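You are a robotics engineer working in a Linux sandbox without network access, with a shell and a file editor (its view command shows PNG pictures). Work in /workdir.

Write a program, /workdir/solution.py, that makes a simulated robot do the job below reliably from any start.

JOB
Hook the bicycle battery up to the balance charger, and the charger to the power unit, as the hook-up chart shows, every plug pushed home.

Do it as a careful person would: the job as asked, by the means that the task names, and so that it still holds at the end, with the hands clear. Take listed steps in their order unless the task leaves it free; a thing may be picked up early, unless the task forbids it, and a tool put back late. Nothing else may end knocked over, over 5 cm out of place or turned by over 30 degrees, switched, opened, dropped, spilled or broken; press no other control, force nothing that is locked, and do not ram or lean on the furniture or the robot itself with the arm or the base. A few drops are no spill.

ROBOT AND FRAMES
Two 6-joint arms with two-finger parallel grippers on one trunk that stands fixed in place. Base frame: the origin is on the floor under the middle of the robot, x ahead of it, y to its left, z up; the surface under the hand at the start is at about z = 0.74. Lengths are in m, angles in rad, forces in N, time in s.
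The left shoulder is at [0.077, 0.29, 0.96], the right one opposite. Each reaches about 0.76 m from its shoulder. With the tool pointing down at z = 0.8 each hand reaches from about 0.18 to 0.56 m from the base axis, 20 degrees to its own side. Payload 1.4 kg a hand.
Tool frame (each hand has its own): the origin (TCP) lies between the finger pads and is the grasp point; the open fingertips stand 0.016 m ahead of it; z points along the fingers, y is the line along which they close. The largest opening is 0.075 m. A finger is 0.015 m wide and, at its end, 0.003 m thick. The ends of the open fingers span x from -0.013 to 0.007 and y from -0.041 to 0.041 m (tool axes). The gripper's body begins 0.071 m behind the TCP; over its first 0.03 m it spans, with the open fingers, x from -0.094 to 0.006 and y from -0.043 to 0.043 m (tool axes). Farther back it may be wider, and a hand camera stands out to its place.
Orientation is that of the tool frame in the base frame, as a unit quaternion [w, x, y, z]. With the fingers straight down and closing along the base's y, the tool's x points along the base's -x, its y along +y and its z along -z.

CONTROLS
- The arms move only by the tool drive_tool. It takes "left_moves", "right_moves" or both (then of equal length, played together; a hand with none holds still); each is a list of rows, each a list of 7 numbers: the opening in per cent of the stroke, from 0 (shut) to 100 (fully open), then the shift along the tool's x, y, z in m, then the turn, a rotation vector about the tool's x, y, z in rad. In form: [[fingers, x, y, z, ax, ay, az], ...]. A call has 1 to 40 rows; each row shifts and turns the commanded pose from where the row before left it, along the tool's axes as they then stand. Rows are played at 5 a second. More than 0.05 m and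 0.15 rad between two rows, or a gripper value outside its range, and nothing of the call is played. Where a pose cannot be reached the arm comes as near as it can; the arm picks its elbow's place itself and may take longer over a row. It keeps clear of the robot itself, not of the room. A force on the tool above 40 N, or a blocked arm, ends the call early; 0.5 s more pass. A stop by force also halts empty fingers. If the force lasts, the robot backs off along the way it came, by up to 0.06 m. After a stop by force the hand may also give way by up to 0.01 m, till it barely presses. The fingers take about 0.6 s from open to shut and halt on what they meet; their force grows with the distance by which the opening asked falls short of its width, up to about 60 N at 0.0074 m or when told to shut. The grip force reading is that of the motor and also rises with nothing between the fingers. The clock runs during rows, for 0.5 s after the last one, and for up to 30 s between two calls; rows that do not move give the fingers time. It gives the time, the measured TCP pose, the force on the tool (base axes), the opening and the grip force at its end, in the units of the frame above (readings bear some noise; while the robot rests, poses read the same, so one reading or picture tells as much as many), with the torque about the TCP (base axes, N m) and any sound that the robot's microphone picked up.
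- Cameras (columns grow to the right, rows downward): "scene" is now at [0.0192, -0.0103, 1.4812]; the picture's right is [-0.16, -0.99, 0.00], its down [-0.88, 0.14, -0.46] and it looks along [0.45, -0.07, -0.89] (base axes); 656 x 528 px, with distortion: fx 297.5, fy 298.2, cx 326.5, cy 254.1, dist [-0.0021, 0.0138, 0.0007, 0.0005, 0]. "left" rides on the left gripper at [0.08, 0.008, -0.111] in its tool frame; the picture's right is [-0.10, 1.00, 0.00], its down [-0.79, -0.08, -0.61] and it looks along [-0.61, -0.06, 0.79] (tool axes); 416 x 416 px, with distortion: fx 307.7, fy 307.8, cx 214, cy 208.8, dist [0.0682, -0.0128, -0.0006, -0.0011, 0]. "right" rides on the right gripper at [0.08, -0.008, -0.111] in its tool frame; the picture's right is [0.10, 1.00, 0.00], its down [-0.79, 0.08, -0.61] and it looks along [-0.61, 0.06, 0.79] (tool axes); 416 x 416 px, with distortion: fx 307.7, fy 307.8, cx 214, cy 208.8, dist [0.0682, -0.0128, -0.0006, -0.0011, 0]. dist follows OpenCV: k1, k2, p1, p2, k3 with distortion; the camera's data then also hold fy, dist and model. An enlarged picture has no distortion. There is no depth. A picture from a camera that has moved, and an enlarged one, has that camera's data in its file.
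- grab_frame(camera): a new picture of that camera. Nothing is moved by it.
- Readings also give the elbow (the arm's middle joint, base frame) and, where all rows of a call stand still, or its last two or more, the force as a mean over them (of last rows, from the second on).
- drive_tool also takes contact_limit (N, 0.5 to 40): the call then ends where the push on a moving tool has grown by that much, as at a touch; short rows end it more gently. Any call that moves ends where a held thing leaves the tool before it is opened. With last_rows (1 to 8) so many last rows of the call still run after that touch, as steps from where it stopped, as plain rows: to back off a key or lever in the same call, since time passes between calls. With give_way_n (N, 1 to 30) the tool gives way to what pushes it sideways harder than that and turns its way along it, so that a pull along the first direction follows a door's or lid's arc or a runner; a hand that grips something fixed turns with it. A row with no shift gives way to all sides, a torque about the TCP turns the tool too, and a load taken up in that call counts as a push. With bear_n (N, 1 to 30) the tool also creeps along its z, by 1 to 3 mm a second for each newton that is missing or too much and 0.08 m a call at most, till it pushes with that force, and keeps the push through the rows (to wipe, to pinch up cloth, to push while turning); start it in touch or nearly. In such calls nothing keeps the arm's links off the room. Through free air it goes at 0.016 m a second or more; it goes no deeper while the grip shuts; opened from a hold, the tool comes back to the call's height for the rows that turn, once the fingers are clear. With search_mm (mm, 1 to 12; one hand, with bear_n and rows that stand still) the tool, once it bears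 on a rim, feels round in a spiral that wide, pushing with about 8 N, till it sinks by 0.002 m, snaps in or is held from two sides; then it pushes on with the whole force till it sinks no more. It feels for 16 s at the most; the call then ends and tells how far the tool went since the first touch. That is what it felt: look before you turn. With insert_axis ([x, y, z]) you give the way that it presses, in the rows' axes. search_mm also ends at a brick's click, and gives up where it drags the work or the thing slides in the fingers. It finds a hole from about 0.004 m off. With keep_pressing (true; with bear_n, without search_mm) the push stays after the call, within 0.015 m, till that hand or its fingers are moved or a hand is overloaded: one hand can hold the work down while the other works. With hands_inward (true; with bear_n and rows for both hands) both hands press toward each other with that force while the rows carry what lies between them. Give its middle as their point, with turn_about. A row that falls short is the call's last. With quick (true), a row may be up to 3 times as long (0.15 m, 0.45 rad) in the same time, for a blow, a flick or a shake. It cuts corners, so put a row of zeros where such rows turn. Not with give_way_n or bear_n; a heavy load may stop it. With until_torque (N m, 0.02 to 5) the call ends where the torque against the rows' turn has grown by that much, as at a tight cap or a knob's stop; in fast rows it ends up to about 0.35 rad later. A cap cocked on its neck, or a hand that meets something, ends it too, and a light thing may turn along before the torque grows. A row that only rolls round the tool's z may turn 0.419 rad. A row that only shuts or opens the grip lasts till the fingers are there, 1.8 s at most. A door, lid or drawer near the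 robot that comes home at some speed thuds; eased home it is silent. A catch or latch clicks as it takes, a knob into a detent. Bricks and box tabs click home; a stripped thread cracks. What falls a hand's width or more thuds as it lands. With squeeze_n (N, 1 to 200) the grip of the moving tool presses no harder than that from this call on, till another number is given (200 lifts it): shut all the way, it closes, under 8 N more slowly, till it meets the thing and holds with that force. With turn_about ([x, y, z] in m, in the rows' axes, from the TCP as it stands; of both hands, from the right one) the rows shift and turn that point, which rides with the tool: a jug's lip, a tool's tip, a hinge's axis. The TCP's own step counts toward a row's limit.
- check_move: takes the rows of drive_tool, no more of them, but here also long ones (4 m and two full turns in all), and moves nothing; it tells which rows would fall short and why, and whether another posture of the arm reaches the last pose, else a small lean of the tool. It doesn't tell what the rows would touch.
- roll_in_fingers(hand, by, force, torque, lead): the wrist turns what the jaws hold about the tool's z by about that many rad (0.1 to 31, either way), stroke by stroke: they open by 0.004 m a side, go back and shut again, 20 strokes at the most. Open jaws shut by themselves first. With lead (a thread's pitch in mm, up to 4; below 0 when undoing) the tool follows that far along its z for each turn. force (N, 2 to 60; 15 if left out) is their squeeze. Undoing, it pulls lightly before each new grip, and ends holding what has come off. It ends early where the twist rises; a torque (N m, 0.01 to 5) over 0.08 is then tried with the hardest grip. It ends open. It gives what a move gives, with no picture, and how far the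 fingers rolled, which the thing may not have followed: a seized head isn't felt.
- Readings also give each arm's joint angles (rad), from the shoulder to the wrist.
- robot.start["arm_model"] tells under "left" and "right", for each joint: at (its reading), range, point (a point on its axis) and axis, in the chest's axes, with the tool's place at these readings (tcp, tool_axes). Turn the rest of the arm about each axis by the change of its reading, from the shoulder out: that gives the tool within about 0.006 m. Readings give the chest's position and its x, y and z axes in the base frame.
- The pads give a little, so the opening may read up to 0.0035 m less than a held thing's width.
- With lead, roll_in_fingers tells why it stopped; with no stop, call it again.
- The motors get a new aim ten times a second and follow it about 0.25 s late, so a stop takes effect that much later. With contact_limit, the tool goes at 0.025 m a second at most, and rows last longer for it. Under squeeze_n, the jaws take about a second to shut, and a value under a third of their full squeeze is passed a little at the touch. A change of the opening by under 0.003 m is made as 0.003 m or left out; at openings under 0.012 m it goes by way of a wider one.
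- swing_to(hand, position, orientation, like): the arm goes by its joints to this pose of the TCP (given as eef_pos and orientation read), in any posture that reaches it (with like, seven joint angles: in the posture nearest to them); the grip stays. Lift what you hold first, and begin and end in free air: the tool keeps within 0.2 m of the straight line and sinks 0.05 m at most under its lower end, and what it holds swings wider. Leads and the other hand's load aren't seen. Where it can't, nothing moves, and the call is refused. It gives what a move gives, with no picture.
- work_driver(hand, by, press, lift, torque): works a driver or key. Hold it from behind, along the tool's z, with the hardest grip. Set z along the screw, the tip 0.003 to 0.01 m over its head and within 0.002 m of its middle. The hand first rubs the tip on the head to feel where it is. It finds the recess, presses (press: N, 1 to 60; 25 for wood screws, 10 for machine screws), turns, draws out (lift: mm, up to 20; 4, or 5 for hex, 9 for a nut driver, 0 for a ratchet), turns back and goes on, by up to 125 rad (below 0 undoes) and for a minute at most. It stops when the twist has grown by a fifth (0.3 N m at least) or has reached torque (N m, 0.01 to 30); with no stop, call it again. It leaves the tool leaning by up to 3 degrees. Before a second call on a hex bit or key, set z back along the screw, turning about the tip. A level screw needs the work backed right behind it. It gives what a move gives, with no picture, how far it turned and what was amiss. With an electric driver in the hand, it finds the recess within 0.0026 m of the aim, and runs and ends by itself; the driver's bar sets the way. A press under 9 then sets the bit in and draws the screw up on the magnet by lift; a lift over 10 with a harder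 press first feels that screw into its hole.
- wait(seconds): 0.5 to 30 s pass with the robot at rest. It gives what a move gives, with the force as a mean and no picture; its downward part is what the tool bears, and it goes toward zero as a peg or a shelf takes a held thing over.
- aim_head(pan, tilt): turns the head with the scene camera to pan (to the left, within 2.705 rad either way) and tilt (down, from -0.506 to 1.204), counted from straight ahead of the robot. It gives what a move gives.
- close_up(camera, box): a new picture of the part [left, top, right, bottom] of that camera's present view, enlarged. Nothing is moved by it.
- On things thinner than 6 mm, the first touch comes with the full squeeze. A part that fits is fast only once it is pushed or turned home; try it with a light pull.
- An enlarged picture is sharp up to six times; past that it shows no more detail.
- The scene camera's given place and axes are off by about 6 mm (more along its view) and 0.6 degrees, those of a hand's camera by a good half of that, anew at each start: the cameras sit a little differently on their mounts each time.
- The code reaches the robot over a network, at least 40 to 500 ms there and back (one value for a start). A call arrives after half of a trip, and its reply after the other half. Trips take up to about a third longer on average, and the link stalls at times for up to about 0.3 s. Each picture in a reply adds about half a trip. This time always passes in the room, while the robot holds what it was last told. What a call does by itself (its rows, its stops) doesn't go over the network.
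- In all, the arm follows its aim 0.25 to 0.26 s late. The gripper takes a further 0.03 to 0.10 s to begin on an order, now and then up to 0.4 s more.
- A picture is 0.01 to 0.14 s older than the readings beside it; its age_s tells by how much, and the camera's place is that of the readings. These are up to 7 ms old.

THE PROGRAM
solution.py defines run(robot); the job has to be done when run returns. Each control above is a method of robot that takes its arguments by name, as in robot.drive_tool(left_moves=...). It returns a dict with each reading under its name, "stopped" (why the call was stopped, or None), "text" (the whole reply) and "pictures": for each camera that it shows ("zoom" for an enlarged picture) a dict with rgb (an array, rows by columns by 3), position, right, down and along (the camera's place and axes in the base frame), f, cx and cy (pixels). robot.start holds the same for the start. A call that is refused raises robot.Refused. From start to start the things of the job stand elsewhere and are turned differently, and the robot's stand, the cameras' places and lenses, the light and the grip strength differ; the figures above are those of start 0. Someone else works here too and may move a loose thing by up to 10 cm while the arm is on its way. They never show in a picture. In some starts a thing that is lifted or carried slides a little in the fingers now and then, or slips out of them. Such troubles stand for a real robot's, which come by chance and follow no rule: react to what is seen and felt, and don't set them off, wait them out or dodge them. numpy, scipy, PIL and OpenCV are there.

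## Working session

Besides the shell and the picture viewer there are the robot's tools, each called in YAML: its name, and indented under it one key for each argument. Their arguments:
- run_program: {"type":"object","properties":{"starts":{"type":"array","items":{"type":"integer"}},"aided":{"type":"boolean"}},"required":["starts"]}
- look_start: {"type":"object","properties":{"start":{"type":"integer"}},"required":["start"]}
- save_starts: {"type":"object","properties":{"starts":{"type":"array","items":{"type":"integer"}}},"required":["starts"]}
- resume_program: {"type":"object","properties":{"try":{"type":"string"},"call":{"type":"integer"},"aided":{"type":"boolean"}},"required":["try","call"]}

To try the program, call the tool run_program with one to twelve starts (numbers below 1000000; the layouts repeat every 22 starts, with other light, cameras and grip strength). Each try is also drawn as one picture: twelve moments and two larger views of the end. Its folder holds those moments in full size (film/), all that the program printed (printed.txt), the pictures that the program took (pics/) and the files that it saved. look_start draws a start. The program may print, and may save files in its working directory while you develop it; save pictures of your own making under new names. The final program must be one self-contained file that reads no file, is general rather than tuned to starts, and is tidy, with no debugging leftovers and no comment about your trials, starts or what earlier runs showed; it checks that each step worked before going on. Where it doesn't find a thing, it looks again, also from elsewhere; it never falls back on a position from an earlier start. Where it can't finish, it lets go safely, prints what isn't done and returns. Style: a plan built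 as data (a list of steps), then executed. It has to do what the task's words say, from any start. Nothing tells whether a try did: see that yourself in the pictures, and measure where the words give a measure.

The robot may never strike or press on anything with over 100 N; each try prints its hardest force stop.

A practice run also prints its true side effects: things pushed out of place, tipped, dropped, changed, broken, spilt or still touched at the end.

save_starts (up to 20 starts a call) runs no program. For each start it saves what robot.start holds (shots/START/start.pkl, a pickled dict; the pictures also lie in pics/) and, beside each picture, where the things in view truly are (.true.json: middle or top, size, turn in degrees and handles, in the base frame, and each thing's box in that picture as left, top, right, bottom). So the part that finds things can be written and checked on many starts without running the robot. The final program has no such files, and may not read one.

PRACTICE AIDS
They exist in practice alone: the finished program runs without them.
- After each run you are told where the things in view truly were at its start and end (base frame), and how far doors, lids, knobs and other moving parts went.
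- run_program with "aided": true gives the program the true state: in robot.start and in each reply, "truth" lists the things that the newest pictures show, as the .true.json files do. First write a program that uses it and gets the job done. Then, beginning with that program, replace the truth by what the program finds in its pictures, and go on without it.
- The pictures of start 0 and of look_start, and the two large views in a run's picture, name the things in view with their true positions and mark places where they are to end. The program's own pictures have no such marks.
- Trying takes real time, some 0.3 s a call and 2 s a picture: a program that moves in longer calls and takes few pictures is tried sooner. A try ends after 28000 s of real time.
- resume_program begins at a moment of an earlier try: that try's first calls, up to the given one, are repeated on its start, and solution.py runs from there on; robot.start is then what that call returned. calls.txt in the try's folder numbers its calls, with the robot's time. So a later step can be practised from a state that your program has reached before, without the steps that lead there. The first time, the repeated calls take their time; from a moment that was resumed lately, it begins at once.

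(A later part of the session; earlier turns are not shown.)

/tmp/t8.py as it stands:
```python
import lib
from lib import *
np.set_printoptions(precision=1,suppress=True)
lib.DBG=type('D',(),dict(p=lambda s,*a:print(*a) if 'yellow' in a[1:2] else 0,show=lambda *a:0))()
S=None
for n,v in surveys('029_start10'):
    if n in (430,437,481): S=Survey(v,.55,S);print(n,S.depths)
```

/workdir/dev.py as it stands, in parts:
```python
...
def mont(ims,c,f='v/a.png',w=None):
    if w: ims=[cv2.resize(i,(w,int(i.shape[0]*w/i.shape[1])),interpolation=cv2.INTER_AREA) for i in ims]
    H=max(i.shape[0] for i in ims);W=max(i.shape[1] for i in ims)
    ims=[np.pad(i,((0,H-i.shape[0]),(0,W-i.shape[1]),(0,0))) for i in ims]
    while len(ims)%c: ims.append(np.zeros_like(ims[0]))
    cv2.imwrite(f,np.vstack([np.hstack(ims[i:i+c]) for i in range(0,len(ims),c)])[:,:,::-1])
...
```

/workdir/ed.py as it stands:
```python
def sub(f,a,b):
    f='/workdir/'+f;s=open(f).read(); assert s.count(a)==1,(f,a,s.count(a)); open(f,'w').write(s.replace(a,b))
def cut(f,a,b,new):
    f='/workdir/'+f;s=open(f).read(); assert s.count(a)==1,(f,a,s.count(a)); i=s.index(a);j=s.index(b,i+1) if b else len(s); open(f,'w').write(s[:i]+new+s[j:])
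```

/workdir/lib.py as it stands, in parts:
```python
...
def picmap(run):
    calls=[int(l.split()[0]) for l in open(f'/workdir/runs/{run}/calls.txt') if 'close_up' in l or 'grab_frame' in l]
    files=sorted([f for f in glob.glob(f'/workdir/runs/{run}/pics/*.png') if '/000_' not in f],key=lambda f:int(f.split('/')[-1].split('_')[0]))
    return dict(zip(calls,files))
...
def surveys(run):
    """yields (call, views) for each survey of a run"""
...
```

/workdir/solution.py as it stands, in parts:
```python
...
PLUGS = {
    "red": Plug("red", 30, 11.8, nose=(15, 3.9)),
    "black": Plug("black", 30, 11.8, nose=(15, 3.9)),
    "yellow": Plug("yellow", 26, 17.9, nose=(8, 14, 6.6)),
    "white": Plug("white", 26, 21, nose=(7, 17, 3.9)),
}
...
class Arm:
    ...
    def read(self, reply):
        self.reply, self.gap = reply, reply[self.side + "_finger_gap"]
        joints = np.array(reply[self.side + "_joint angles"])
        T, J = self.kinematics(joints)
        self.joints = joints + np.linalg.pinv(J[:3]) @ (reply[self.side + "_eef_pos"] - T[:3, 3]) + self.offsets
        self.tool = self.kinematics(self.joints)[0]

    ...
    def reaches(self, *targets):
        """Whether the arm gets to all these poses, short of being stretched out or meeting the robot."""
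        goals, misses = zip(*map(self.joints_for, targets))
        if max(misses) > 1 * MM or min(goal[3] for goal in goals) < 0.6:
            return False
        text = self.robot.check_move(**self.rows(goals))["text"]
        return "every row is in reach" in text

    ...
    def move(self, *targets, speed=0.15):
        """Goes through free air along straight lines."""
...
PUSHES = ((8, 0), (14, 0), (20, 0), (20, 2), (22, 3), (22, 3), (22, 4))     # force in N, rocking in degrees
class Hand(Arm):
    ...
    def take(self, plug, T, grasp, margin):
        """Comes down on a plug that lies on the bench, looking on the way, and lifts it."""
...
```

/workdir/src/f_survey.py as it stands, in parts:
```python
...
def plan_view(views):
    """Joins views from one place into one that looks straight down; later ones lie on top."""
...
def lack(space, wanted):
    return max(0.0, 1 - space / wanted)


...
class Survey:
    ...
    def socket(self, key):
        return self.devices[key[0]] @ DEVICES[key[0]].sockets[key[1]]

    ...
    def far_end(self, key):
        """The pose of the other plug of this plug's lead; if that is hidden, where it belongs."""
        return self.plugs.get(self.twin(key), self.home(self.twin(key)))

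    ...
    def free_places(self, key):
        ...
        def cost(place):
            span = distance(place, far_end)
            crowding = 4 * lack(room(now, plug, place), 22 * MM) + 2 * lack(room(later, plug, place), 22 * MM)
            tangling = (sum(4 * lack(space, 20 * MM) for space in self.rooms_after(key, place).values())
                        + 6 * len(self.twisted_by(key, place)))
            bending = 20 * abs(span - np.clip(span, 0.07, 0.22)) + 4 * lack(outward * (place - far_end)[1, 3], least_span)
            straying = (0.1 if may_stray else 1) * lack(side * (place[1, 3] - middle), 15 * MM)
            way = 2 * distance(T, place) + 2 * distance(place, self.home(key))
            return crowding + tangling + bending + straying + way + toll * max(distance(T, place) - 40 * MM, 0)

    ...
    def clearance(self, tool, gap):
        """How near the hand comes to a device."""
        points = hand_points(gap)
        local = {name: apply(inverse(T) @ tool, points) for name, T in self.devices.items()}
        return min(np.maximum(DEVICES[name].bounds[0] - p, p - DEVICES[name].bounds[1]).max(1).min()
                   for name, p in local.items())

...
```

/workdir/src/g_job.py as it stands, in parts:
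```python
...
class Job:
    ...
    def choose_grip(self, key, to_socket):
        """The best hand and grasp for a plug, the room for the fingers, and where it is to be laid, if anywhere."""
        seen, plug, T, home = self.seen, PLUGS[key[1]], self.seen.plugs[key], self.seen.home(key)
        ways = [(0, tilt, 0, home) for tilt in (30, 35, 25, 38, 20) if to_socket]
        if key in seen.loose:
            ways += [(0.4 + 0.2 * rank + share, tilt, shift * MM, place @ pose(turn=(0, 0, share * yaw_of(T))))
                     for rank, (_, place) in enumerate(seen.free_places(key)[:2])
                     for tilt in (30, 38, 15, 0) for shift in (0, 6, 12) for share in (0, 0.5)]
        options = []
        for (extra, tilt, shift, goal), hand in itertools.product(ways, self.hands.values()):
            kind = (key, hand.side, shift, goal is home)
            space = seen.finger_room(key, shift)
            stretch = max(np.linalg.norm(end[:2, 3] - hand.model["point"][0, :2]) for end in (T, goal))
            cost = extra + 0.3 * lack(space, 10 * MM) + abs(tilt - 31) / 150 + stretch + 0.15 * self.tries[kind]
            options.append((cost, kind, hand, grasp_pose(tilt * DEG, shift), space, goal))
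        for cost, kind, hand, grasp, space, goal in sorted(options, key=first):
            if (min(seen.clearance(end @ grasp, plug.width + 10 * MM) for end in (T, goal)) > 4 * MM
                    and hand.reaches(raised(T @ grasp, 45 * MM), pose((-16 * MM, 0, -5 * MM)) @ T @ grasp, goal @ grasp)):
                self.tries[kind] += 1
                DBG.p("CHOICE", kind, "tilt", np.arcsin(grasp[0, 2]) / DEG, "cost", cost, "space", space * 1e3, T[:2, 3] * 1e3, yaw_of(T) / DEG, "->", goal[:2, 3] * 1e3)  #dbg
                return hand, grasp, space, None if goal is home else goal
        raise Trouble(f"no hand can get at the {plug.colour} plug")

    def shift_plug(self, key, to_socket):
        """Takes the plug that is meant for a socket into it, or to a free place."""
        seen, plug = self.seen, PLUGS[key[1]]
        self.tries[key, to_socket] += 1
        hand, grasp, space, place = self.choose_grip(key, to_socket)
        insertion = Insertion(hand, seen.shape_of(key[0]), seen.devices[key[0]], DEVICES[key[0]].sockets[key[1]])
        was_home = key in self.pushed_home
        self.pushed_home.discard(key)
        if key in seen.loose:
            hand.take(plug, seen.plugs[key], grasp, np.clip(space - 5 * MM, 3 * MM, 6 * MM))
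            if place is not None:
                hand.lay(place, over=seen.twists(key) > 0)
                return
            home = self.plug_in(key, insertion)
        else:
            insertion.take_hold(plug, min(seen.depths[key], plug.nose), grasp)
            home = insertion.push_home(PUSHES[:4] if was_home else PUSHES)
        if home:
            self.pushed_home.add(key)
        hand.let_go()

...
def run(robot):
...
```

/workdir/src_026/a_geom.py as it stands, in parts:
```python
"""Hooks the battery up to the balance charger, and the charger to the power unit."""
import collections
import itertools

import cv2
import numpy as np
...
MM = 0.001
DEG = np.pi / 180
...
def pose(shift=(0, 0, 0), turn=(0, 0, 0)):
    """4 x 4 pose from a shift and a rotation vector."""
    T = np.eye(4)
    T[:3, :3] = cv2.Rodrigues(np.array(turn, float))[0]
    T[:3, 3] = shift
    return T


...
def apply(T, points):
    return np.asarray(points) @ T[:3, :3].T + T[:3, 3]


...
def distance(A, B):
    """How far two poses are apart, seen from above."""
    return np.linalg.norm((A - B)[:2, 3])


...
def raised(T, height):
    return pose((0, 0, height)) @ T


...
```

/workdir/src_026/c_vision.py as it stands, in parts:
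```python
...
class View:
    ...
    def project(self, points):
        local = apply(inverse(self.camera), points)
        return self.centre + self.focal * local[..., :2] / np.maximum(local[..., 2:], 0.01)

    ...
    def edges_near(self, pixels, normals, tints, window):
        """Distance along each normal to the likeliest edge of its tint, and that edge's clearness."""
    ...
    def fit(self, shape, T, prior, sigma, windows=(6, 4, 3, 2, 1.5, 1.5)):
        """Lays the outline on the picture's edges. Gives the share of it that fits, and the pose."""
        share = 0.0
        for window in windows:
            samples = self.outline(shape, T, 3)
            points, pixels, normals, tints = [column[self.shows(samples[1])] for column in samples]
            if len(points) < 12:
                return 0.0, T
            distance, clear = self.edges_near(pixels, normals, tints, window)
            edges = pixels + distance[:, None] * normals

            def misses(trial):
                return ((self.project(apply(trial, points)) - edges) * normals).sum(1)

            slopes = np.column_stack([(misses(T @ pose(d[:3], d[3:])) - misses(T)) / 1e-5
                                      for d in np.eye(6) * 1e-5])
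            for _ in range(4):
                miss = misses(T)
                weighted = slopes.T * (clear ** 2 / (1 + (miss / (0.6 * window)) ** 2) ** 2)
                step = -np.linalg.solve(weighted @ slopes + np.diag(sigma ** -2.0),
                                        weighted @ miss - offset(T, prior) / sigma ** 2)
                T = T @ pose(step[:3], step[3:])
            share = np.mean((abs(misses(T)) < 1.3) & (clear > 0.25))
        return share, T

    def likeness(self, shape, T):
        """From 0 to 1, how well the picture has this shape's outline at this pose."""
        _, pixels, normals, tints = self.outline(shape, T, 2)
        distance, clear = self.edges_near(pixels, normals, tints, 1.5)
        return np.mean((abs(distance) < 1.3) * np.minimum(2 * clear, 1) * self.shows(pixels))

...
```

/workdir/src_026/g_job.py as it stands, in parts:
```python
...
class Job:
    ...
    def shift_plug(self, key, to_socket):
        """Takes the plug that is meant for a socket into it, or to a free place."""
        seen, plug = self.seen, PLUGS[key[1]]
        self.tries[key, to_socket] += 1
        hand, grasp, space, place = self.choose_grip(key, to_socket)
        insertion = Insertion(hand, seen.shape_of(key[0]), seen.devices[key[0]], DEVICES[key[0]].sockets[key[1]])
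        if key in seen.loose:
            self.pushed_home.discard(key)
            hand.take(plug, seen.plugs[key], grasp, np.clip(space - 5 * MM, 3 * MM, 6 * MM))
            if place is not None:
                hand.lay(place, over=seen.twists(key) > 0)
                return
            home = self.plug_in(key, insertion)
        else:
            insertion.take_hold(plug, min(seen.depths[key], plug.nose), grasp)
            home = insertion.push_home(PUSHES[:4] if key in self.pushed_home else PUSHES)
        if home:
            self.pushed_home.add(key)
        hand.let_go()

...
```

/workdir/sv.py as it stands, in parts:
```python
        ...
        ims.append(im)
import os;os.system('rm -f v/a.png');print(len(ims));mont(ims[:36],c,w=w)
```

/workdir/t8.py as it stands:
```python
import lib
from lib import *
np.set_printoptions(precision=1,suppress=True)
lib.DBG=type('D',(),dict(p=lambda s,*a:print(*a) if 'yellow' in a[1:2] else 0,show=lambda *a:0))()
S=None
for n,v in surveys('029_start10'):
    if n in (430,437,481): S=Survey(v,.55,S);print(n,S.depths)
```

```bash
cd /workdir && PYTHONPATH=. python3 - <<'E'
from ed import *
sub('src/g_job.py',"""        if key in seen.loose:
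            self.pushed_home.discard(key)
            hand.take(""","""        was_home = key in self.pushed_home
        self.pushed_home.discard(key)
        if key in seen.loose:
            hand.take(""")
sub('src/g_job.py',"PUSHES[:4] if key in self.pushed_home else PUSHES","PUSHES[:4] if was_home else PUSHES")
E
./build.sh final
echo "-- long lines"; awk 'length>120 {print FILENAME": "FNR": "length": "$0}' solution.py
echo "-- leftovers"; grep -n "DBG\|dbg\|open(\|truth\|pickle\|import " solution.py
python3 - <<'E'
import ast,re
src=open('/workdir/solution.py').read();t=ast.parse(src)
for f in ast.walk(t):
    if isinstance(f,ast.FunctionDef):
        st={n.id for n in ast.walk(f) if isinstance(n,ast.Name) and isinstance(n.ctx,ast.Store)}|{a.arg for a in f.args.args}
        ld={n.id for n in ast.walk(f) if isinstance(n,ast.Name) and isinstance(n.ctx,ast.Load)}
        u=st-ld-{'_','self','cls'}
        if u: print('unused local',f.name,u)
names={n.name for n in ast.walk(t) if isinstance(n,(ast.FunctionDef,ast.ClassDef))}|{n.attr for n in ast.walk(t) if isinstance(n,ast.Attribute) and isinstance(n.ctx,ast.Store)}|{x.id for n in t.body if isinstance(n,ast.Assign) for x in ast.walk(n) if isinstance(x,ast.Name) and isinstance(x.ctx,ast.Store)}
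print('used once:',[n for n in names if len(re.findall(r'\b'+n+r'\b',src))<2])
E
```

```text
1325 solution.py
-- long lines
solution.py: 594: 123:         guesses = [expected @ pose((x * MM, 0, 0), (0, pitch * DEG, 0)) for pitch in range(-24, 25, 4) for x in (-5, 0, 5)]
solution.py: 906: 121:         return np.vstack([apply(self.far_end(key), far_end)] + [self.leads[other] for other in PLUGS if other != key[1]])
solution.py: 974: 122:             bending = 20 * abs(span - np.clip(span, 0.07, 0.22)) + 4 * lack(outward * (place - far_end)[1, 3], least_span)
solution.py: 1176: 122:                     and hand.reaches(raised(T @ grasp, 45 * MM), pose((-16 * MM, 0, -5 * MM)) @ T @ grasp, goal @ grasp)):
-- leftovers
2:import collections
3:import itertools
5:import cv2
6:import numpy as np
7:from scipy import ndimage, sparse
8:from scipy.sparse.csgraph import dijkstra
9:from scipy.spatial.transform import Rotation
used once: []
```

```bash
cd /workdir && PYTHONPATH=. python3 - <<'E'
from ed import *
sub('src/e_hand.py',"(0, pitch * DEG, 0)) for pitch in range(-24, 25, 4) for x in (-5, 0, 5)]","(0, pitch * DEG, 0))\n                   for pitch in range(-24, 25, 4) for x in (-5, 0, 5)]")
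sub('src/f_survey.py',"        return np.vstack([apply(self.far_end(key), far_end)] + [self.leads[other] for other in PLUGS if other != key[1]])",
"        others = [points for colour, points in self.leads.items() if colour != key[1]]\n        return np.vstack([apply(self.far_end(key), far_end), *others])")
sub('src/f_survey.py',"            span = distance(place, far_end)\n","            span, width = distance(place, far_end), outward * (place - far_end)[1, 3]\n")
sub('src/f_survey.py',"lack(outward * (place - far_end)[1, 3], least_span)","lack(width, least_span)")
sub('src/g_job.py',"""            if (min(seen.clearance(end @ grasp, plug.width + 10 * MM) for end in (T, goal)) > 4 * MM
                    and hand.reaches(raised(T @ grasp, 45 * MM), pose((-16 * MM, 0, -5 * MM)) @ T @ grasp, goal @ grasp)):""",
"""            start, end = T @ grasp, goal @ grasp
            if (min(seen.clearance(tool, plug.width + 10 * MM) for tool in (start, end)) > 4 * MM
                    and hand.reaches(raised(start, 45 * MM), pose((-16 * MM, 0, -5 * MM)) @ start, end)):""")
sub('src/c_vision.py',"""            distance, clear = self.edges_near(pixels, normals, tints, window)
            edges = pixels + distance[:, None] * normals""","""            apart, clear = self.edges_near(pixels, normals, tints, window)
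            edges = pixels + apart[:, None] * normals""")
sub('src/c_vision.py',"""        distance, clear = self.edges_near(pixels, normals, tints, 1.5)
        return np.mean((abs(distance) < 1.3)""","""        apart, clear = self.edges_near(pixels, normals, tints, 1.5)
        return np.mean((abs(apart) < 1.3)""")
sub('src/a_geom.py','''"""Hooks the battery up to the balance charger, and the charger to the power unit."""''',
'''"""Hooks the battery up to the balance charger, and the charger to the power unit.

The head's camera finds the devices, plugs and leads before every move. A hand's camera then
guides the grasp and the way into the socket. The plan is the list of steps in run().
"""''')
E
./build.sh final; awk 'length>120' solution.py; rm -rf src_033; cp -r src src_033; cp solution.py final_033.py; python3 t8.py | tail -1 | cut -c1-120; sed -n '/^def run/,$p' solution.py
```

```text
1332 solution.py
481 {('charger', 'yellow'): np.float64(0.008307734581890214), ('charger', 'white'): np.float64(0.006990292144195831), ('
def run(robot):
    job = Job(robot)
    plan = [
        (job.raise_arm, "left"),
        (job.raise_arm, "right"),
        (job.look,),
        (job.calibrate, "left"),
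        (job.calibrate, "right"),
        (job.look, BATTERY_SIDE),
        (job.connect, BATTERY_SIDE),
        (job.connect, BATTERY_SIDE + POWER_SIDE[:1]),       # the plug next to the battery's leads
        (job.connect, BATTERY_SIDE + POWER_SIDE),
    ]
    job.execute(plan)
    undone = [f"{colour} lead to the {name}" for name, colour in job.undone(BATTERY_SIDE + POWER_SIDE)]
    print("Not done: " + ", ".join(undone) if undone else "All eight plugs are home.")
```

run_program:
  starts: [110,111,112,113,114,115,116,117,118,119,120]

```text
start 110: the program ran to its end; ended at 573 s after 435 calls; force stops 0; side effects: none; picture: runs/033_start110/film.png
truly, at the start (base frame, m): red lead middle [0.287, 0.139, 0.744]; red plug middle [0.371, 0.229, 0.746], turned -66.0 degrees; red plug middle [0.402, 0.144, 0.746], turned -64.0 degrees; black lead middle [0.295, 0.053, 0.745]; black plug middle [0.406, 0.089, 0.746], turned -96.0 degrees; black plug middle [0.403, -0.002, 0.746], turned -97.0 degrees; yellow lead middle [0.347, -0.05, 0.743]; yellow plug middle [0.464, -0.04, 0.746], turned -109.0 degrees; yellow plug middle [0.434, -0.129, 0.746], turned -109.0 degrees; white lead middle [0.345, -0.331, 0.743]; white plug middle [0.447, -0.272, 0.746], turned -83.0 degrees; white plug middle [0.457, -0.365, 0.746], turned -83.0 degrees; grey bicycle battery middle [0.54, -0.241, 0.78], turned -91.0 degrees; blue balance charger middle [0.555, -0.03, 0.761], turned -90.0 degrees; green power unit middle [0.555, 0.225, 0.775], turned -90.0 degrees; teal cell middle [0.315, 0.423, 0.755], turned -90.0 degrees
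truly, at the end (base frame, m): red lead middle [0.399, 0.149, 0.75]; red plug middle [0.5, 0.253, 0.761], turned -90.0 degrees; red plug middle [0.5, 0.051, 0.761], turned -90.0 degrees; black lead middle [0.398, 0.098, 0.751]; black plug middle [0.5, 0.197, 0.761], turned -90.0 degrees; black plug middle [0.499, -0.003, 0.761], turned -90.0 degrees; yellow lead middle [0.393, -0.134, 0.75]; yellow plug middle [0.497, -0.057, 0.761], turned -90.0 degrees; yellow plug middle [0.496, -0.215, 0.761], turned -90.0 degrees; white lead middle [0.393, -0.19, 0.752]; white plug middle [0.496, -0.111, 0.761], turned -90.0 degrees; white plug middle [0.496, -0.271, 0.761], turned -90.0 degrees; teal cell middle [0.315, 0.423, 0.755], turned -90.0 degrees; teal cell middle [0.315, 0.459, 0.755], turned -90.0 degrees; teal cell middle [0.315, 0.495, 0.755], turned -90.0 degrees; teal cell middle [0.315, 0.531, 0.755], turned -90.0 degrees
All eight plugs are home.

start 111: the program ran to its end; ended at 639 s after 444 calls; force stops 0; side effects: none; picture: runs/033_start111/film.png
truly, at the start (base frame, m): red lead middle [0.305, 0.249, 0.743]; red plug middle [0.419, 0.285, 0.746], turned -96.0 degrees; red plug middle [0.409, 0.191, 0.746], turned -96.0 degrees; black lead middle [0.297, 0.068, 0.743]; black plug middle [0.407, 0.117, 0.746], turned -89.0 degrees; black plug middle [0.408, 0.023, 0.746], turned -89.0 degrees; yellow lead middle [0.274, -0.084, 0.743]; yellow plug middle [0.382, -0.038, 0.746], turned -91.0 degrees; yellow plug middle [0.381, -0.132, 0.746], turned -91.0 degrees; white lead middle [0.347, -0.252, 0.743]; white plug middle [0.451, -0.199, 0.746], turned -87.0 degrees; white plug middle [0.456, -0.293, 0.746], turned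 -87.0 degrees; green power unit middle [0.555, 0.225, 0.775], turned -90.0 degrees; grey bicycle battery middle [0.554, -0.233, 0.78], turned -88.0 degrees; blue balance charger middle [0.544, -0.018, 0.761], turned -89.0 degrees; teal cell middle [0.315, 0.423, 0.755], turned -90.0 degrees
truly, at the end (base frame, m): red lead middle [0.397, 0.16, 0.75]; red plug middle [0.5, 0.253, 0.761], turned -90.0 degrees; red plug middle [0.5, 0.064, 0.761], turned -90.0 degrees; black lead middle [0.397, 0.102, 0.751]; black plug middle [0.5, 0.197, 0.761], turned -90.0 degrees; black plug middle [0.5, 0.01, 0.761], turned -90.0 degrees; yellow lead middle [0.393, -0.122, 0.75]; yellow plug middle [0.497, -0.044, 0.761], turned -90.0 degrees; yellow plug middle [0.497, -0.204, 0.761], turned -90.0 degrees; white lead middle [0.393, -0.179, 0.751]; white plug middle [0.496, -0.098, 0.761], turned -90.0 degrees; white plug middle [0.496, -0.26, 0.761], turned -91.0 degrees; teal cell middle [0.315, 0.423, 0.755], turned -90.0 degrees; teal cell middle [0.315, 0.459, 0.755], turned -90.0 degrees; teal cell middle [0.315, 0.495, 0.755], turned -90.0 degrees; cell rest middle [0.315, 0.495, 0.745], turned -90.0 degrees
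All eight plugs are home.

start 112: the program ran to its end; ended at 930 s after 565 calls; force stops 0; side effects: none; picture: runs/033_start112/film.png
truly, at the start (base frame, m): red lead middle [0.243, 0.167, 0.742]; red plug middle [0.34, 0.237, 0.746], turned -77.0 degrees; red plug middle [0.361, 0.146, 0.746], turned -77.0 degrees; black lead middle [0.318, 0.01, 0.744]; black plug middle [0.4, 0.098, 0.746], turned -66.0 degrees; black plug middle [0.437, 0.012, 0.746], turned -67.0 degrees; yellow lead middle [0.332, -0.08, 0.744]; yellow plug middle [0.45, -0.07, 0.746], turned -107.0 degrees; yellow plug middle [0.419, -0.159, 0.746], turned -110.0 degrees; white lead middle [0.303, -0.293, 0.743]; white plug middle [0.412, -0.249, 0.746], turned -92.0 degrees; white plug middle [0.409, -0.343, 0.746], turned -92.0 degrees; green power unit middle [0.543, 0.211, 0.775], turned -90.0 degrees; grey bicycle battery middle [0.55, -0.267, 0.78], turned -93.0 degrees; blue balance charger middle [0.547, -0.022, 0.761], turned -94.0 degrees; teal cell middle [0.315, 0.423, 0.755], turned -90.0 degrees
truly, at the end (base frame, m): red lead middle [0.396, 0.149, 0.751]; red plug middle [0.5, 0.239, 0.761], turned -90.0 degrees; red plug middle [0.499, 0.055, 0.761], turned -90.0 degrees; black lead middle [0.396, 0.091, 0.75]; black plug middle [0.5, 0.183, 0.761], turned -90.0 degrees; black plug middle [0.499, 0.001, 0.761], turned -90.0 degrees; yellow lead middle [0.397, -0.147, 0.75]; yellow plug middle [0.497, -0.053, 0.761], turned -90.0 degrees; yellow plug middle [0.497, -0.241, 0.761], turned -90.0 degrees; white lead middle [0.397, -0.201, 0.751]; white plug middle [0.496, -0.107, 0.761], turned -90.0 degrees; white plug middle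 [0.496, -0.297, 0.761], turned -92.0 degrees; teal cell middle [0.315, 0.423, 0.755], turned -90.0 degrees; teal cell middle [0.315, 0.459, 0.755], turned -90.0 degrees; teal cell middle [0.315, 0.495, 0.755], turned -90.0 degrees; teal cell middle [0.315, 0.531, 0.755], turned -90.0 degrees
All eight plugs are home.

start 113: the program ran to its end; ended at 761 s after 502 calls; force stops 0; side effects: none; picture: runs/033_start113/film.png
truly, at the start (base frame, m): red lead middle [0.235, 0.172, 0.741]; red plug middle [0.32, 0.256, 0.746], turned -69.0 degrees; red plug middle [0.355, 0.168, 0.746], turned -69.0 degrees; black lead middle [0.308, 0.19, 0.744]; black plug middle [0.43, 0.193, 0.746], turned -113.0 degrees; black plug middle [0.393, 0.107, 0.746], turned -113.0 degrees; yellow lead middle [0.347, -0.05, 0.747]; yellow plug middle [0.424, 0.035, 0.746], turned -65.0 degrees; yellow plug middle [0.463, -0.051, 0.746], turned -65.0 degrees; white lead middle [0.253, -0.065, 0.742]; white plug middle [0.354, -0.005, 0.746], turned -83.0 degrees; white plug middle [0.365, -0.099, 0.746], turned -83.0 degrees; grey bicycle battery middle [0.547, -0.177, 0.78], turned -89.0 degrees; green power unit middle [0.544, 0.331, 0.775], turned -86.0 degrees; blue balance charger middle [0.551, 0.072, 0.761], turned -88.0 degrees; teal cell middle [0.315, 0.523, 0.755], turned -90.0 degrees
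truly, at the end (base frame, m): red lead middle [0.4, 0.256, 0.75]; red plug middle [0.499, 0.362, 0.761], turned -90.0 degrees; red plug middle [0.499, 0.154, 0.761], turned -90.0 degrees; black lead middle [0.399, 0.202, 0.752]; black plug middle [0.499, 0.306, 0.761], turned -89.0 degrees; black plug middle [0.499, 0.1, 0.761], turned -90.0 degrees; yellow lead middle [0.401, -0.064, 0.753]; yellow plug middle [0.497, 0.046, 0.761], turned -90.0 degrees; yellow plug middle [0.497, -0.148, 0.761], turned -90.0 degrees; white lead middle [0.4, -0.094, 0.752]; white plug middle [0.496, -0.007, 0.761], turned -90.0 degrees; white plug middle [0.496, -0.204, 0.761], turned -90.0 degrees; teal cell middle [0.315, 0.523, 0.755], turned -90.0 degrees; teal cell middle [0.315, 0.559, 0.755], turned -90.0 degrees; teal cell middle [0.315, 0.595, 0.755], turned -90.0 degrees; cell rest middle [0.315, 0.595, 0.745], turned -90.0 degrees
All eight plugs are home.

start 114: the program ran to its end; ended at 604 s after 403 calls; force stops 0; side effects: none; picture: runs/033_start114/film.png
truly, at the start (base frame, m): red lead middle [0.316, 0.302, 0.743]; red plug middle [0.434, 0.278, 0.746], turned -125.0 degrees; red plug middle [0.381, 0.201, 0.746], turned -124.0 degrees; black lead middle [0.346, 0.077, 0.746]; black plug middle [0.443, 0.145, 0.746], turned -80.0 degrees; black plug middle [0.46, 0.052, 0.746], turned -80.0 degrees; yellow lead middle [0.338, -0.069, 0.743]; yellow plug middle [0.395, 0.034, 0.746], turned -52.0 degrees; yellow plug middle [0.452, -0.04, 0.746], turned -52.0 degrees; white lead middle [0.279, -0.274, 0.743]; white plug middle [0.393, -0.248, 0.746], turned -101.0 degrees; white plug middle [0.376, -0.34, 0.746], turned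 -101.0 degrees; grey bicycle battery middle [0.542, -0.299, 0.78], turned -99.0 degrees; green power unit middle [0.548, 0.235, 0.775], turned -83.0 degrees; blue balance charger middle [0.555, -0.03, 0.761], turned -90.0 degrees; teal cell middle [0.315, 0.423, 0.755], turned -90.0 degrees
truly, at the end (base frame, m): red lead middle [0.402, 0.161, 0.75]; red plug middle [0.5, 0.268, 0.761], turned -90.0 degrees; red plug middle [0.5, 0.051, 0.761], turned -90.0 degrees; black lead middle [0.403, 0.102, 0.753]; black plug middle [0.5, 0.213, 0.761], turned -90.0 degrees; black plug middle [0.499, -0.003, 0.761], turned -90.0 degrees; yellow lead middle [0.402, -0.167, 0.751]; yellow plug middle [0.497, -0.057, 0.761], turned -90.0 degrees; yellow plug middle [0.497, -0.277, 0.761], turned -90.0 degrees; white lead middle [0.402, -0.222, 0.749]; white plug middle [0.496, -0.111, 0.761], turned -90.0 degrees; white plug middle [0.496, -0.333, 0.761], turned -93.0 degrees; teal cell middle [0.315, 0.423, 0.755], turned -90.0 degrees; teal cell middle [0.315, 0.459, 0.755], turned -90.0 degrees; teal cell middle [0.315, 0.495, 0.755], turned -90.0 degrees; cell rest middle [0.315, 0.495, 0.745], turned -90.0 degrees
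All eight plugs are home.

start 115: the program ran to its end; ended at 569 s after 429 calls; force stops 0; side effects: none; picture: runs/033_start115/film.png
truly, at the start (base frame, m): red lead middle [0.307, 0.231, 0.744]; red plug middle [0.422, 0.264, 0.746], turned -97.0 degrees; red plug middle [0.411, 0.171, 0.746], turned -97.0 degrees; black lead middle [0.379, 0.165, 0.743]; black plug middle [0.496, 0.191, 0.746], turned -101.0 degrees; black plug middle [0.478, 0.098, 0.746], turned -101.0 degrees; yellow lead middle [0.376, -0.027, 0.743]; yellow plug middle [0.491, -0.001, 0.746], turned -101.0 degrees; yellow plug middle [0.473, -0.094, 0.746], turned -101.0 degrees; white lead middle [0.277, -0.204, 0.741]; white plug middle [0.386, -0.161, 0.746], turned -92.0 degrees; white plug middle [0.383, -0.255, 0.746], turned -92.0 degrees; grey bicycle battery middle [0.594, -0.222, 0.78], turned -84.0 degrees; green power unit middle [0.598, 0.246, 0.775], turned -89.0 degrees; blue balance charger middle [0.601, 0.029, 0.761], turned -92.0 degrees; teal cell middle [0.365, 0.473, 0.755], turned -90.0 degrees
truly, at the end (base frame, m): red lead middle [0.445, 0.193, 0.751]; red plug middle [0.55, 0.276, 0.761], turned -90.0 degrees; red plug middle [0.549, 0.108, 0.761], turned -90.0 degrees; black lead middle [0.444, 0.136, 0.749]; black plug middle [0.55, 0.22, 0.761], turned -90.0 degrees; black plug middle [0.55, 0.054, 0.761], turned -90.0 degrees; yellow lead middle [0.446, -0.091, 0.751]; yellow plug middle [0.547, 0.0, 0.761], turned -90.0 degrees; yellow plug middle [0.546, -0.187, 0.761], turned -92.0 degrees; white lead middle [0.446, -0.149, 0.75]; white plug middle [0.546, -0.054, 0.761], turned -90.0 degrees; white plug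 middle [0.545, -0.243, 0.761], turned -92.0 degrees; teal cell middle [0.365, 0.473, 0.755], turned -90.0 degrees; teal cell middle [0.365, 0.509, 0.755], turned -90.0 degrees; teal cell middle [0.365, 0.545, 0.755], turned -90.0 degrees; cell rest middle [0.365, 0.545, 0.745], turned -90.0 degrees
All eight plugs are home.

start 116: the program ran to its end; ended at 731 s after 455 calls; force stops 0; side effects: none; picture: runs/033_start116/film.png
truly, at the start (base frame, m): red lead middle [0.377, 0.138, 0.743]; red plug middle [0.491, 0.178, 0.746], turned -94.0 degrees; red plug middle [0.484, 0.084, 0.746], turned -94.0 degrees; black lead middle [0.338, 0.008, 0.743]; black plug middle [0.407, 0.106, 0.746], turned -58.0 degrees; black plug middle [0.457, 0.026, 0.746], turned -58.0 degrees; yellow lead middle [0.392, -0.088, 0.744]; yellow plug middle [0.491, -0.023, 0.746], turned -79.0 degrees; yellow plug middle [0.505, -0.116, 0.746], turned -82.0 degrees; white lead middle [0.385, -0.121, 0.743]; white plug middle [0.491, -0.071, 0.746], turned -87.0 degrees; white plug middle [0.494, -0.165, 0.746], turned -88.0 degrees; grey bicycle battery middle [0.592, -0.225, 0.78], turned -97.0 degrees; blue balance charger middle [0.597, 0.019, 0.761], turned -88.0 degrees
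truly, at the end (base frame, m): red lead middle [0.45, 0.203, 0.749]; red plug middle [0.55, 0.304, 0.761], turned -90.0 degrees; red plug middle [0.55, 0.101, 0.761], turned -90.0 degrees; black lead middle [0.449, 0.148, 0.751]; black plug middle [0.55, 0.248, 0.761], turned -90.0 degrees; black plug middle [0.549, 0.047, 0.761], turned -90.0 degrees; yellow lead middle [0.448, -0.105, 0.751]; yellow plug middle [0.547, -0.007, 0.761], turned -90.0 degrees; yellow plug middle [0.547, -0.203, 0.761], turned -90.0 degrees; white lead middle [0.448, -0.158, 0.75]; white plug middle [0.546, -0.061, 0.761], turned -90.0 degrees; white plug middle [0.546, -0.259, 0.761], turned -90.0 degrees; teal cell middle [0.365, 0.473, 0.755], turned -90.0 degrees; teal cell middle [0.365, 0.509, 0.755], turned -90.0 degrees; teal cell middle [0.365, 0.545, 0.755], turned -90.0 degrees; cell rest middle [0.365, 0.545, 0.745], turned -90.0 degrees
All eight plugs are home.

start 117: the program ran to its end; ended at 696 s after 506 calls; force stops 0; side effects: none; picture: runs/033_start117/film.png
truly, at the start (base frame, m): red lead middle [0.358, 0.206, 0.743]; red plug middle [0.443, 0.29, 0.746], turned -69.0 degrees; red plug middle [0.478, 0.203, 0.746], turned -69.0 degrees; black lead middle [0.392, 0.042, 0.743]; black plug middle [0.498, 0.099, 0.746], turned -85.0 degrees; black plug middle [0.506, 0.006, 0.746], turned -85.0 degrees; yellow lead middle [0.323, -0.01, 0.744]; yellow plug middle [0.437, 0.021, 0.746], turned -98.0 degrees; yellow plug middle [0.423, -0.072, 0.746], turned -98.0 degrees; white lead middle [0.387, -0.254, 0.743]; white plug middle [0.491, -0.199, 0.746], turned -86.0 degrees; white plug middle [0.498, -0.293, 0.746], turned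 -86.0 degrees; blue balance charger middle [0.597, 0.031, 0.761], turned -91.0 degrees; green power unit middle [0.597, 0.241, 0.775], turned -85.0 degrees; teal cell middle [0.365, 0.473, 0.755], turned -90.0 degrees; grey bicycle battery middle [0.598, -0.185, 0.78], turned -95.0 degrees
truly, at the end (base frame, m): red lead middle [0.444, 0.194, 0.751]; red plug middle [0.55, 0.273, 0.761], turned -90.0 degrees; red plug middle [0.549, 0.112, 0.761], turned -90.0 degrees; black lead middle [0.444, 0.135, 0.75]; black plug middle [0.55, 0.217, 0.761], turned -90.0 degrees; black plug middle [0.549, 0.058, 0.761], turned -90.0 degrees; yellow lead middle [0.444, -0.077, 0.751]; yellow plug middle [0.547, 0.004, 0.761], turned -90.0 degrees; yellow plug middle [0.547, -0.162, 0.762], turned -90.0 degrees; white lead middle [0.444, -0.135, 0.751]; white plug middle [0.546, -0.05, 0.761], turned -90.0 degrees; white plug middle [0.546, -0.218, 0.761], turned -91.0 degrees; teal cell middle [0.365, 0.473, 0.755], turned -90.0 degrees; teal cell middle [0.365, 0.509, 0.755], turned -90.0 degrees; teal cell middle [0.365, 0.545, 0.755], turned -90.0 degrees; cell rest middle [0.365, 0.545, 0.745], turned -90.0 degrees
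All eight plugs are home.

start 118: the program ran to its end; ended at 573 s after 436 calls; force stops 0; side effects: none; picture: runs/033_start118/film.png
truly, at the start (base frame, m): red lead middle [0.35, 0.187, 0.743]; red plug middle [0.448, 0.257, 0.746], turned -77.0 degrees; red plug middle [0.468, 0.166, 0.746], turned -77.0 degrees; black lead middle [0.4, 0.029, 0.743]; black plug middle [0.505, 0.086, 0.746], turned -85.0 degrees; black plug middle [0.514, -0.008, 0.746], turned -85.0 degrees; yellow lead middle [0.354, -0.116, 0.743]; yellow plug middle [0.462, -0.069, 0.746], turned -90.0 degrees; yellow plug middle [0.462, -0.163, 0.746], turned -90.0 degrees; white lead middle [0.396, -0.278, 0.743]; white plug middle [0.499, -0.223, 0.746], turned -86.0 degrees; green power unit middle [0.596, 0.191, 0.775], turned -88.0 degrees; blue balance charger middle [0.605, -0.03, 0.761], turned -90.0 degrees; teal cell middle [0.365, 0.423, 0.755], turned -90.0 degrees; grey bicycle battery middle [0.595, -0.263, 0.78], turned -93.0 degrees; teal cell middle [0.365, 0.459, 0.755], turned -90.0 degrees
truly, at the end (base frame, m): red lead middle [0.445, 0.138, 0.751]; red plug middle [0.549, 0.221, 0.761], turned -90.0 degrees; red plug middle [0.549, 0.051, 0.761], turned -91.0 degrees; black lead middle [0.444, 0.079, 0.75]; black plug middle [0.55, 0.165, 0.761], turned -90.0 degrees; black plug middle [0.549, -0.003, 0.761], turned -90.0 degrees; yellow lead middle [0.446, -0.148, 0.75]; yellow plug middle [0.547, -0.057, 0.761], turned -90.0 degrees; yellow plug middle [0.547, -0.238, 0.761], turned -90.0 degrees; white lead middle [0.446, -0.202, 0.751]; white plug middle [0.546, -0.111, 0.761], turned -90.0 degrees; white plug middle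 [0.546, -0.294, 0.761], turned -91.0 degrees; teal cell middle [0.365, 0.423, 0.755], turned -90.0 degrees; teal cell middle [0.365, 0.459, 0.755], turned -90.0 degrees; teal cell middle [0.365, 0.495, 0.755], turned -90.0 degrees; teal cell middle [0.365, 0.531, 0.755], turned -90.0 degrees
All eight plugs are home.

start 119: the program ran to its end; ended at 606 s after 427 calls; force stops 0; side effects: none; picture: runs/033_start119/film.png
truly, at the start (base frame, m): red lead middle [0.234, 0.196, 0.741]; red plug middle [0.323, 0.277, 0.746], turned -71.0 degrees; red plug middle [0.354, 0.188, 0.746], turned -71.0 degrees; black lead middle [0.335, 0.128, 0.743]; black plug middle [0.451, 0.171, 0.746], turned -98.0 degrees; black plug middle [0.438, 0.078, 0.746], turned -98.0 degrees; yellow lead middle [0.313, -0.102, 0.743]; yellow plug middle [0.408, -0.036, 0.746], turned -87.0 degrees; yellow plug middle [0.428, -0.128, 0.746], turned -79.0 degrees; white lead middle [0.273, -0.115, 0.744]; white plug middle [0.386, -0.084, 0.746], turned -98.0 degrees; white plug middle [0.372, -0.177, 0.746], turned -99.0 degrees; green power unit middle [0.551, 0.275, 0.775], turned -93.0 degrees; blue balance charger middle [0.545, 0.015, 0.761], turned -92.0 degrees; grey bicycle battery middle [0.544, -0.194, 0.78], turned -84.0 degrees; teal cell middle [0.315, 0.473, 0.755], turned -90.0 degrees
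truly, at the end (base frame, m): red lead middle [0.4, 0.195, 0.75]; red plug middle [0.5, 0.301, 0.761], turned -90.0 degrees; red plug middle [0.499, 0.093, 0.761], turned -90.0 degrees; black lead middle [0.4, 0.136, 0.751]; black plug middle [0.5, 0.244, 0.761], turned -90.0 degrees; black plug middle [0.499, 0.039, 0.761], turned -90.0 degrees; yellow lead middle [0.392, -0.09, 0.75]; yellow plug middle [0.497, -0.015, 0.761], turned -90.0 degrees; yellow plug middle [0.497, -0.162, 0.761], turned -90.0 degrees; white lead middle [0.392, -0.144, 0.751]; white plug middle [0.496, -0.069, 0.761], turned -90.0 degrees; white plug middle [0.496, -0.218, 0.761], turned -91.0 degrees; teal cell middle [0.315, 0.473, 0.755], turned -90.0 degrees; teal cell middle [0.315, 0.509, 0.755], turned -90.0 degrees; teal cell middle [0.315, 0.545, 0.755], turned -90.0 degrees; cell rest middle [0.315, 0.545, 0.745], turned -90.0 degrees
All eight plugs are home.

start 120: the program ran to its end; ended at 1553 s after 942 calls; force stops 0; side effects: none; picture: runs/033_start120/film.png
truly, at the start (base frame, m): red lead middle [0.255, 0.256, 0.743]; red plug middle [0.374, 0.238, 0.746], turned -122.0 degrees; red plug middle [0.324, 0.158, 0.746], turned -122.0 degrees; black lead middle [0.24, 0.056, 0.743]; black plug middle [0.346, 0.111, 0.746], turned -86.0 degrees; black plug middle [0.353, 0.017, 0.746], turned -86.0 degrees; yellow lead middle [0.264, -0.107, 0.747]; yellow plug middle [0.358, -0.044, 0.746], turned -95.0 degrees; yellow plug middle [0.349, -0.138, 0.746], turned -95.0 degrees; white lead middle [0.231, -0.222, 0.743]; white plug middle [0.295, -0.124, 0.746], turned -56.0 degrees; white plug middle [0.347, -0.202, 0.746], turned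 -56.0 degrees; grey bicycle battery middle [0.496, -0.238, 0.78], turned -91.0 degrees; green power unit middle [0.498, 0.223, 0.775], turned -92.0 degrees; blue balance charger middle [0.505, -0.03, 0.761], turned -90.0 degrees; teal cell middle [0.265, 0.423, 0.755], turned -90.0 degrees
truly, at the end (base frame, m): red lead middle [0.255, 0.256, 0.743]; red plug middle [0.374, 0.238, 0.746], turned -122.0 degrees; red plug middle [0.324, 0.158, 0.746], turned -122.0 degrees; black lead middle [0.24, 0.056, 0.743]; black plug middle [0.346, 0.111, 0.746], turned -86.0 degrees; black plug middle [0.353, 0.017, 0.746], turned -86.0 degrees; yellow lead middle [0.335, -0.159, 0.752]; yellow plug middle [0.447, -0.058, 0.761], turned -90.0 degrees; yellow plug middle [0.395, -0.228, 0.747], turned -76.0 degrees; white lead middle [0.343, -0.195, 0.75]; white plug middle [0.446, -0.111, 0.761], turned -90.0 degrees; white plug middle [0.444, -0.273, 0.761], turned -87.0 degrees; teal cell middle [0.265, 0.423, 0.755], turned -90.0 degrees; teal cell middle [0.265, 0.459, 0.755], turned -90.0 degrees; teal cell middle [0.265, 0.495, 0.755], turned -90.0 degrees; teal cell middle [0.265, 0.531, 0.755], turned -90.0 degrees
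shift_plug: the yellow plug sits askew in the fingers
shift_plug: the yellow plug is not where it was seen
shift_plug: the yellow plug is not where it was seen
shift_plug: the yellow plug sits askew in the fingers
connect: not every plug is home yet
shift_plug: the yellow plug sits askew in the fingers
shift_plug: the yellow plug sits askew in the fingers
shift_plug: the yellow plug sits askew in the fingers
connect: not every plug is home yet
shift_plug: the yellow plug sits askew in the fingers
shift_plug: the yellow plug is not where it was seen
shift_plug: the yellow plug sits askew in the fingers
connect: not every plug is home yet
Not done: yellow lead to the battery, black lead to the charger, black lead to the power unit, red lead to the charger, red lead to the power unit
```

```bash
cd /workdir; sed -n '30,60p' lib.py; cat > fs.py <<'E'
"""python3 fs.py run from to [step]: head views of a try, from its pictures"""
from lib import *
run=sys.argv[1].replace('_','_start');ims=[]
for n,v in surveys(run):
    if int(sys.argv[2])<=n<=int(sys.argv[3]):
        P=plan_view(v);u,w=P.project(np.array([.50,.0,.74])).astype(int)
        im=np.clip(P.rgb*1.3,0,255).astype(np.uint8)[w:w+470,u:u+520].copy();cv2.putText(im,str(n),(5,460),0,1.1,(0,255,255),2);ims.append(im)
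print(len(ims));mont(ims[::int(sys.argv[4]) if sys.argv[4:] else 1],6,w=310)
E
python3 fs.py 033_120 0 520
```

```text
@functools.lru_cache
def picmap(run):
    calls=[int(l.split()[0]) for l in open(f'/workdir/runs/{run}/calls.txt') if 'close_up' in l or 'grab_frame' in l]
    files=sorted([f for f in glob.glob(f'/workdir/runs/{run}/pics/*.png') if '/000_' not in f],key=lambda f:int(f.split('/')[-1].split('_')[0]))
    return dict(zip(calls,files))
def loadpic(run,n):
    f=picmap(run)[n];p=json.load(open(f[:-3]+'json'));p['rgb']=cv2.imread(f)[:,:,::-1];return p
def surveys(run):
    """yields (call, views) for each survey of a run"""
    L=pickle.load(open(f'/workdir/runs/{run}/log.pkl','rb'))
    if run.startswith('007'):
        P=[e[2] for e in L if e[0]=='pic' and e[1]=='scene'];pv=plan_view([mkview(p) for p in P]);u,w=pv.project((.4,.05,.74)).astype(int)
        g=120/np.median(pv.rgb[w-170:w+170,u-210:u+210].reshape(-1,3),0)
        yield 0,[mkview({**p,'rgb':p['rgb']*g}) for p in P];return
    E=[e for e in L if e[0]=='pic' and e[2]['camera']=='scene'];i=0
    while i<len(E):
        if 'box' not in E[i][2]:
            g=120/np.median(mkview(loadpic(run,E[i+1][1])).rgb.reshape(-1,3),0);i+=2;continue
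        P=[loadpic(run,e[1]) for e in E[i:i+4]];i+=4
        yield E[i-1][1],[mkview({**p,'rgb':p['rgb']*g}) for p in P]Traceback (most recent call last):
  File "/workdir/fs.py", line 4, in <module>
    for n,v in surveys(run):
               ~~~~~~~^^^^^
  File "/workdir/lib.py", line 39, in surveys
    L=pickle.load(open(f'/workdir/runs/{run}/log.pkl','rb'))
                  ~~~~^^^^^^^^^^^^^^^^^^^^^^^^^^^^^^^^^^^^^
FileNotFoundError: [Errno 2] No such file or directory: '/workdir/runs/033_start120/log.pkl'
```

View /workdir/v/a.png

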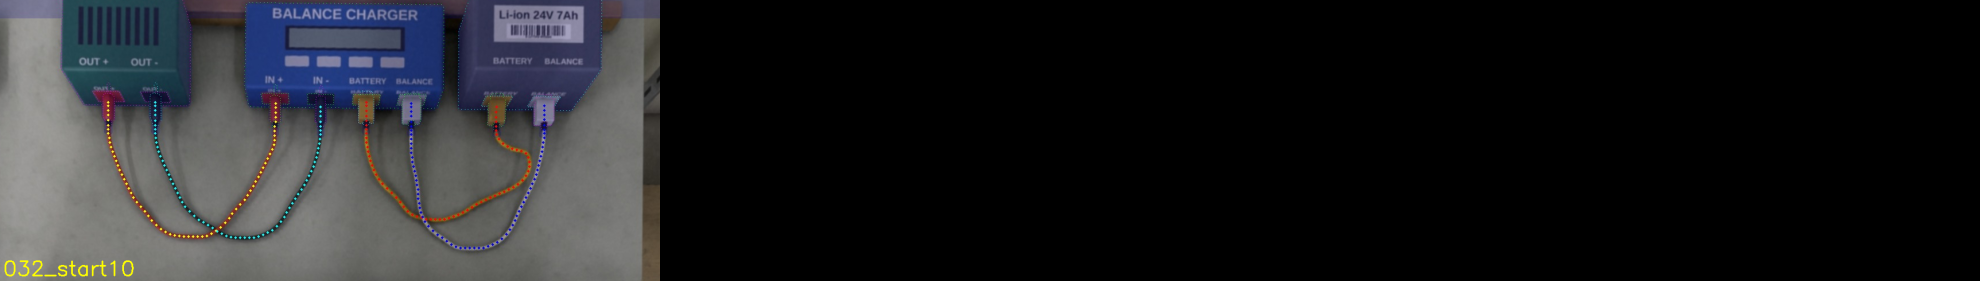

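```bash
cd /workdir && PYTHONPATH=. python3 - <<'E'
from ed import *
sub('lib.py',"""    L=pickle.load(open(f'/workdir/runs/{run}/log.pkl','rb'))
    if run""","""    import os
    if os.path.exists(f'/workdir/runs/{run}/log.pkl'): L=pickle.load(open(f'/workdir/runs/{run}/log.pkl','rb'))
    else: L=[('pic',n,dict(camera='scene',**({'box':0} if 'zoom' in f else {}))) for n,f in picmap(run).items() if json.load(open(f[:-3]+'json'))['position'][2]>1.3]
    if run""")
E
rm -f v/a.png; python3 fs.py 033_120 0 560
```

```text
22
```

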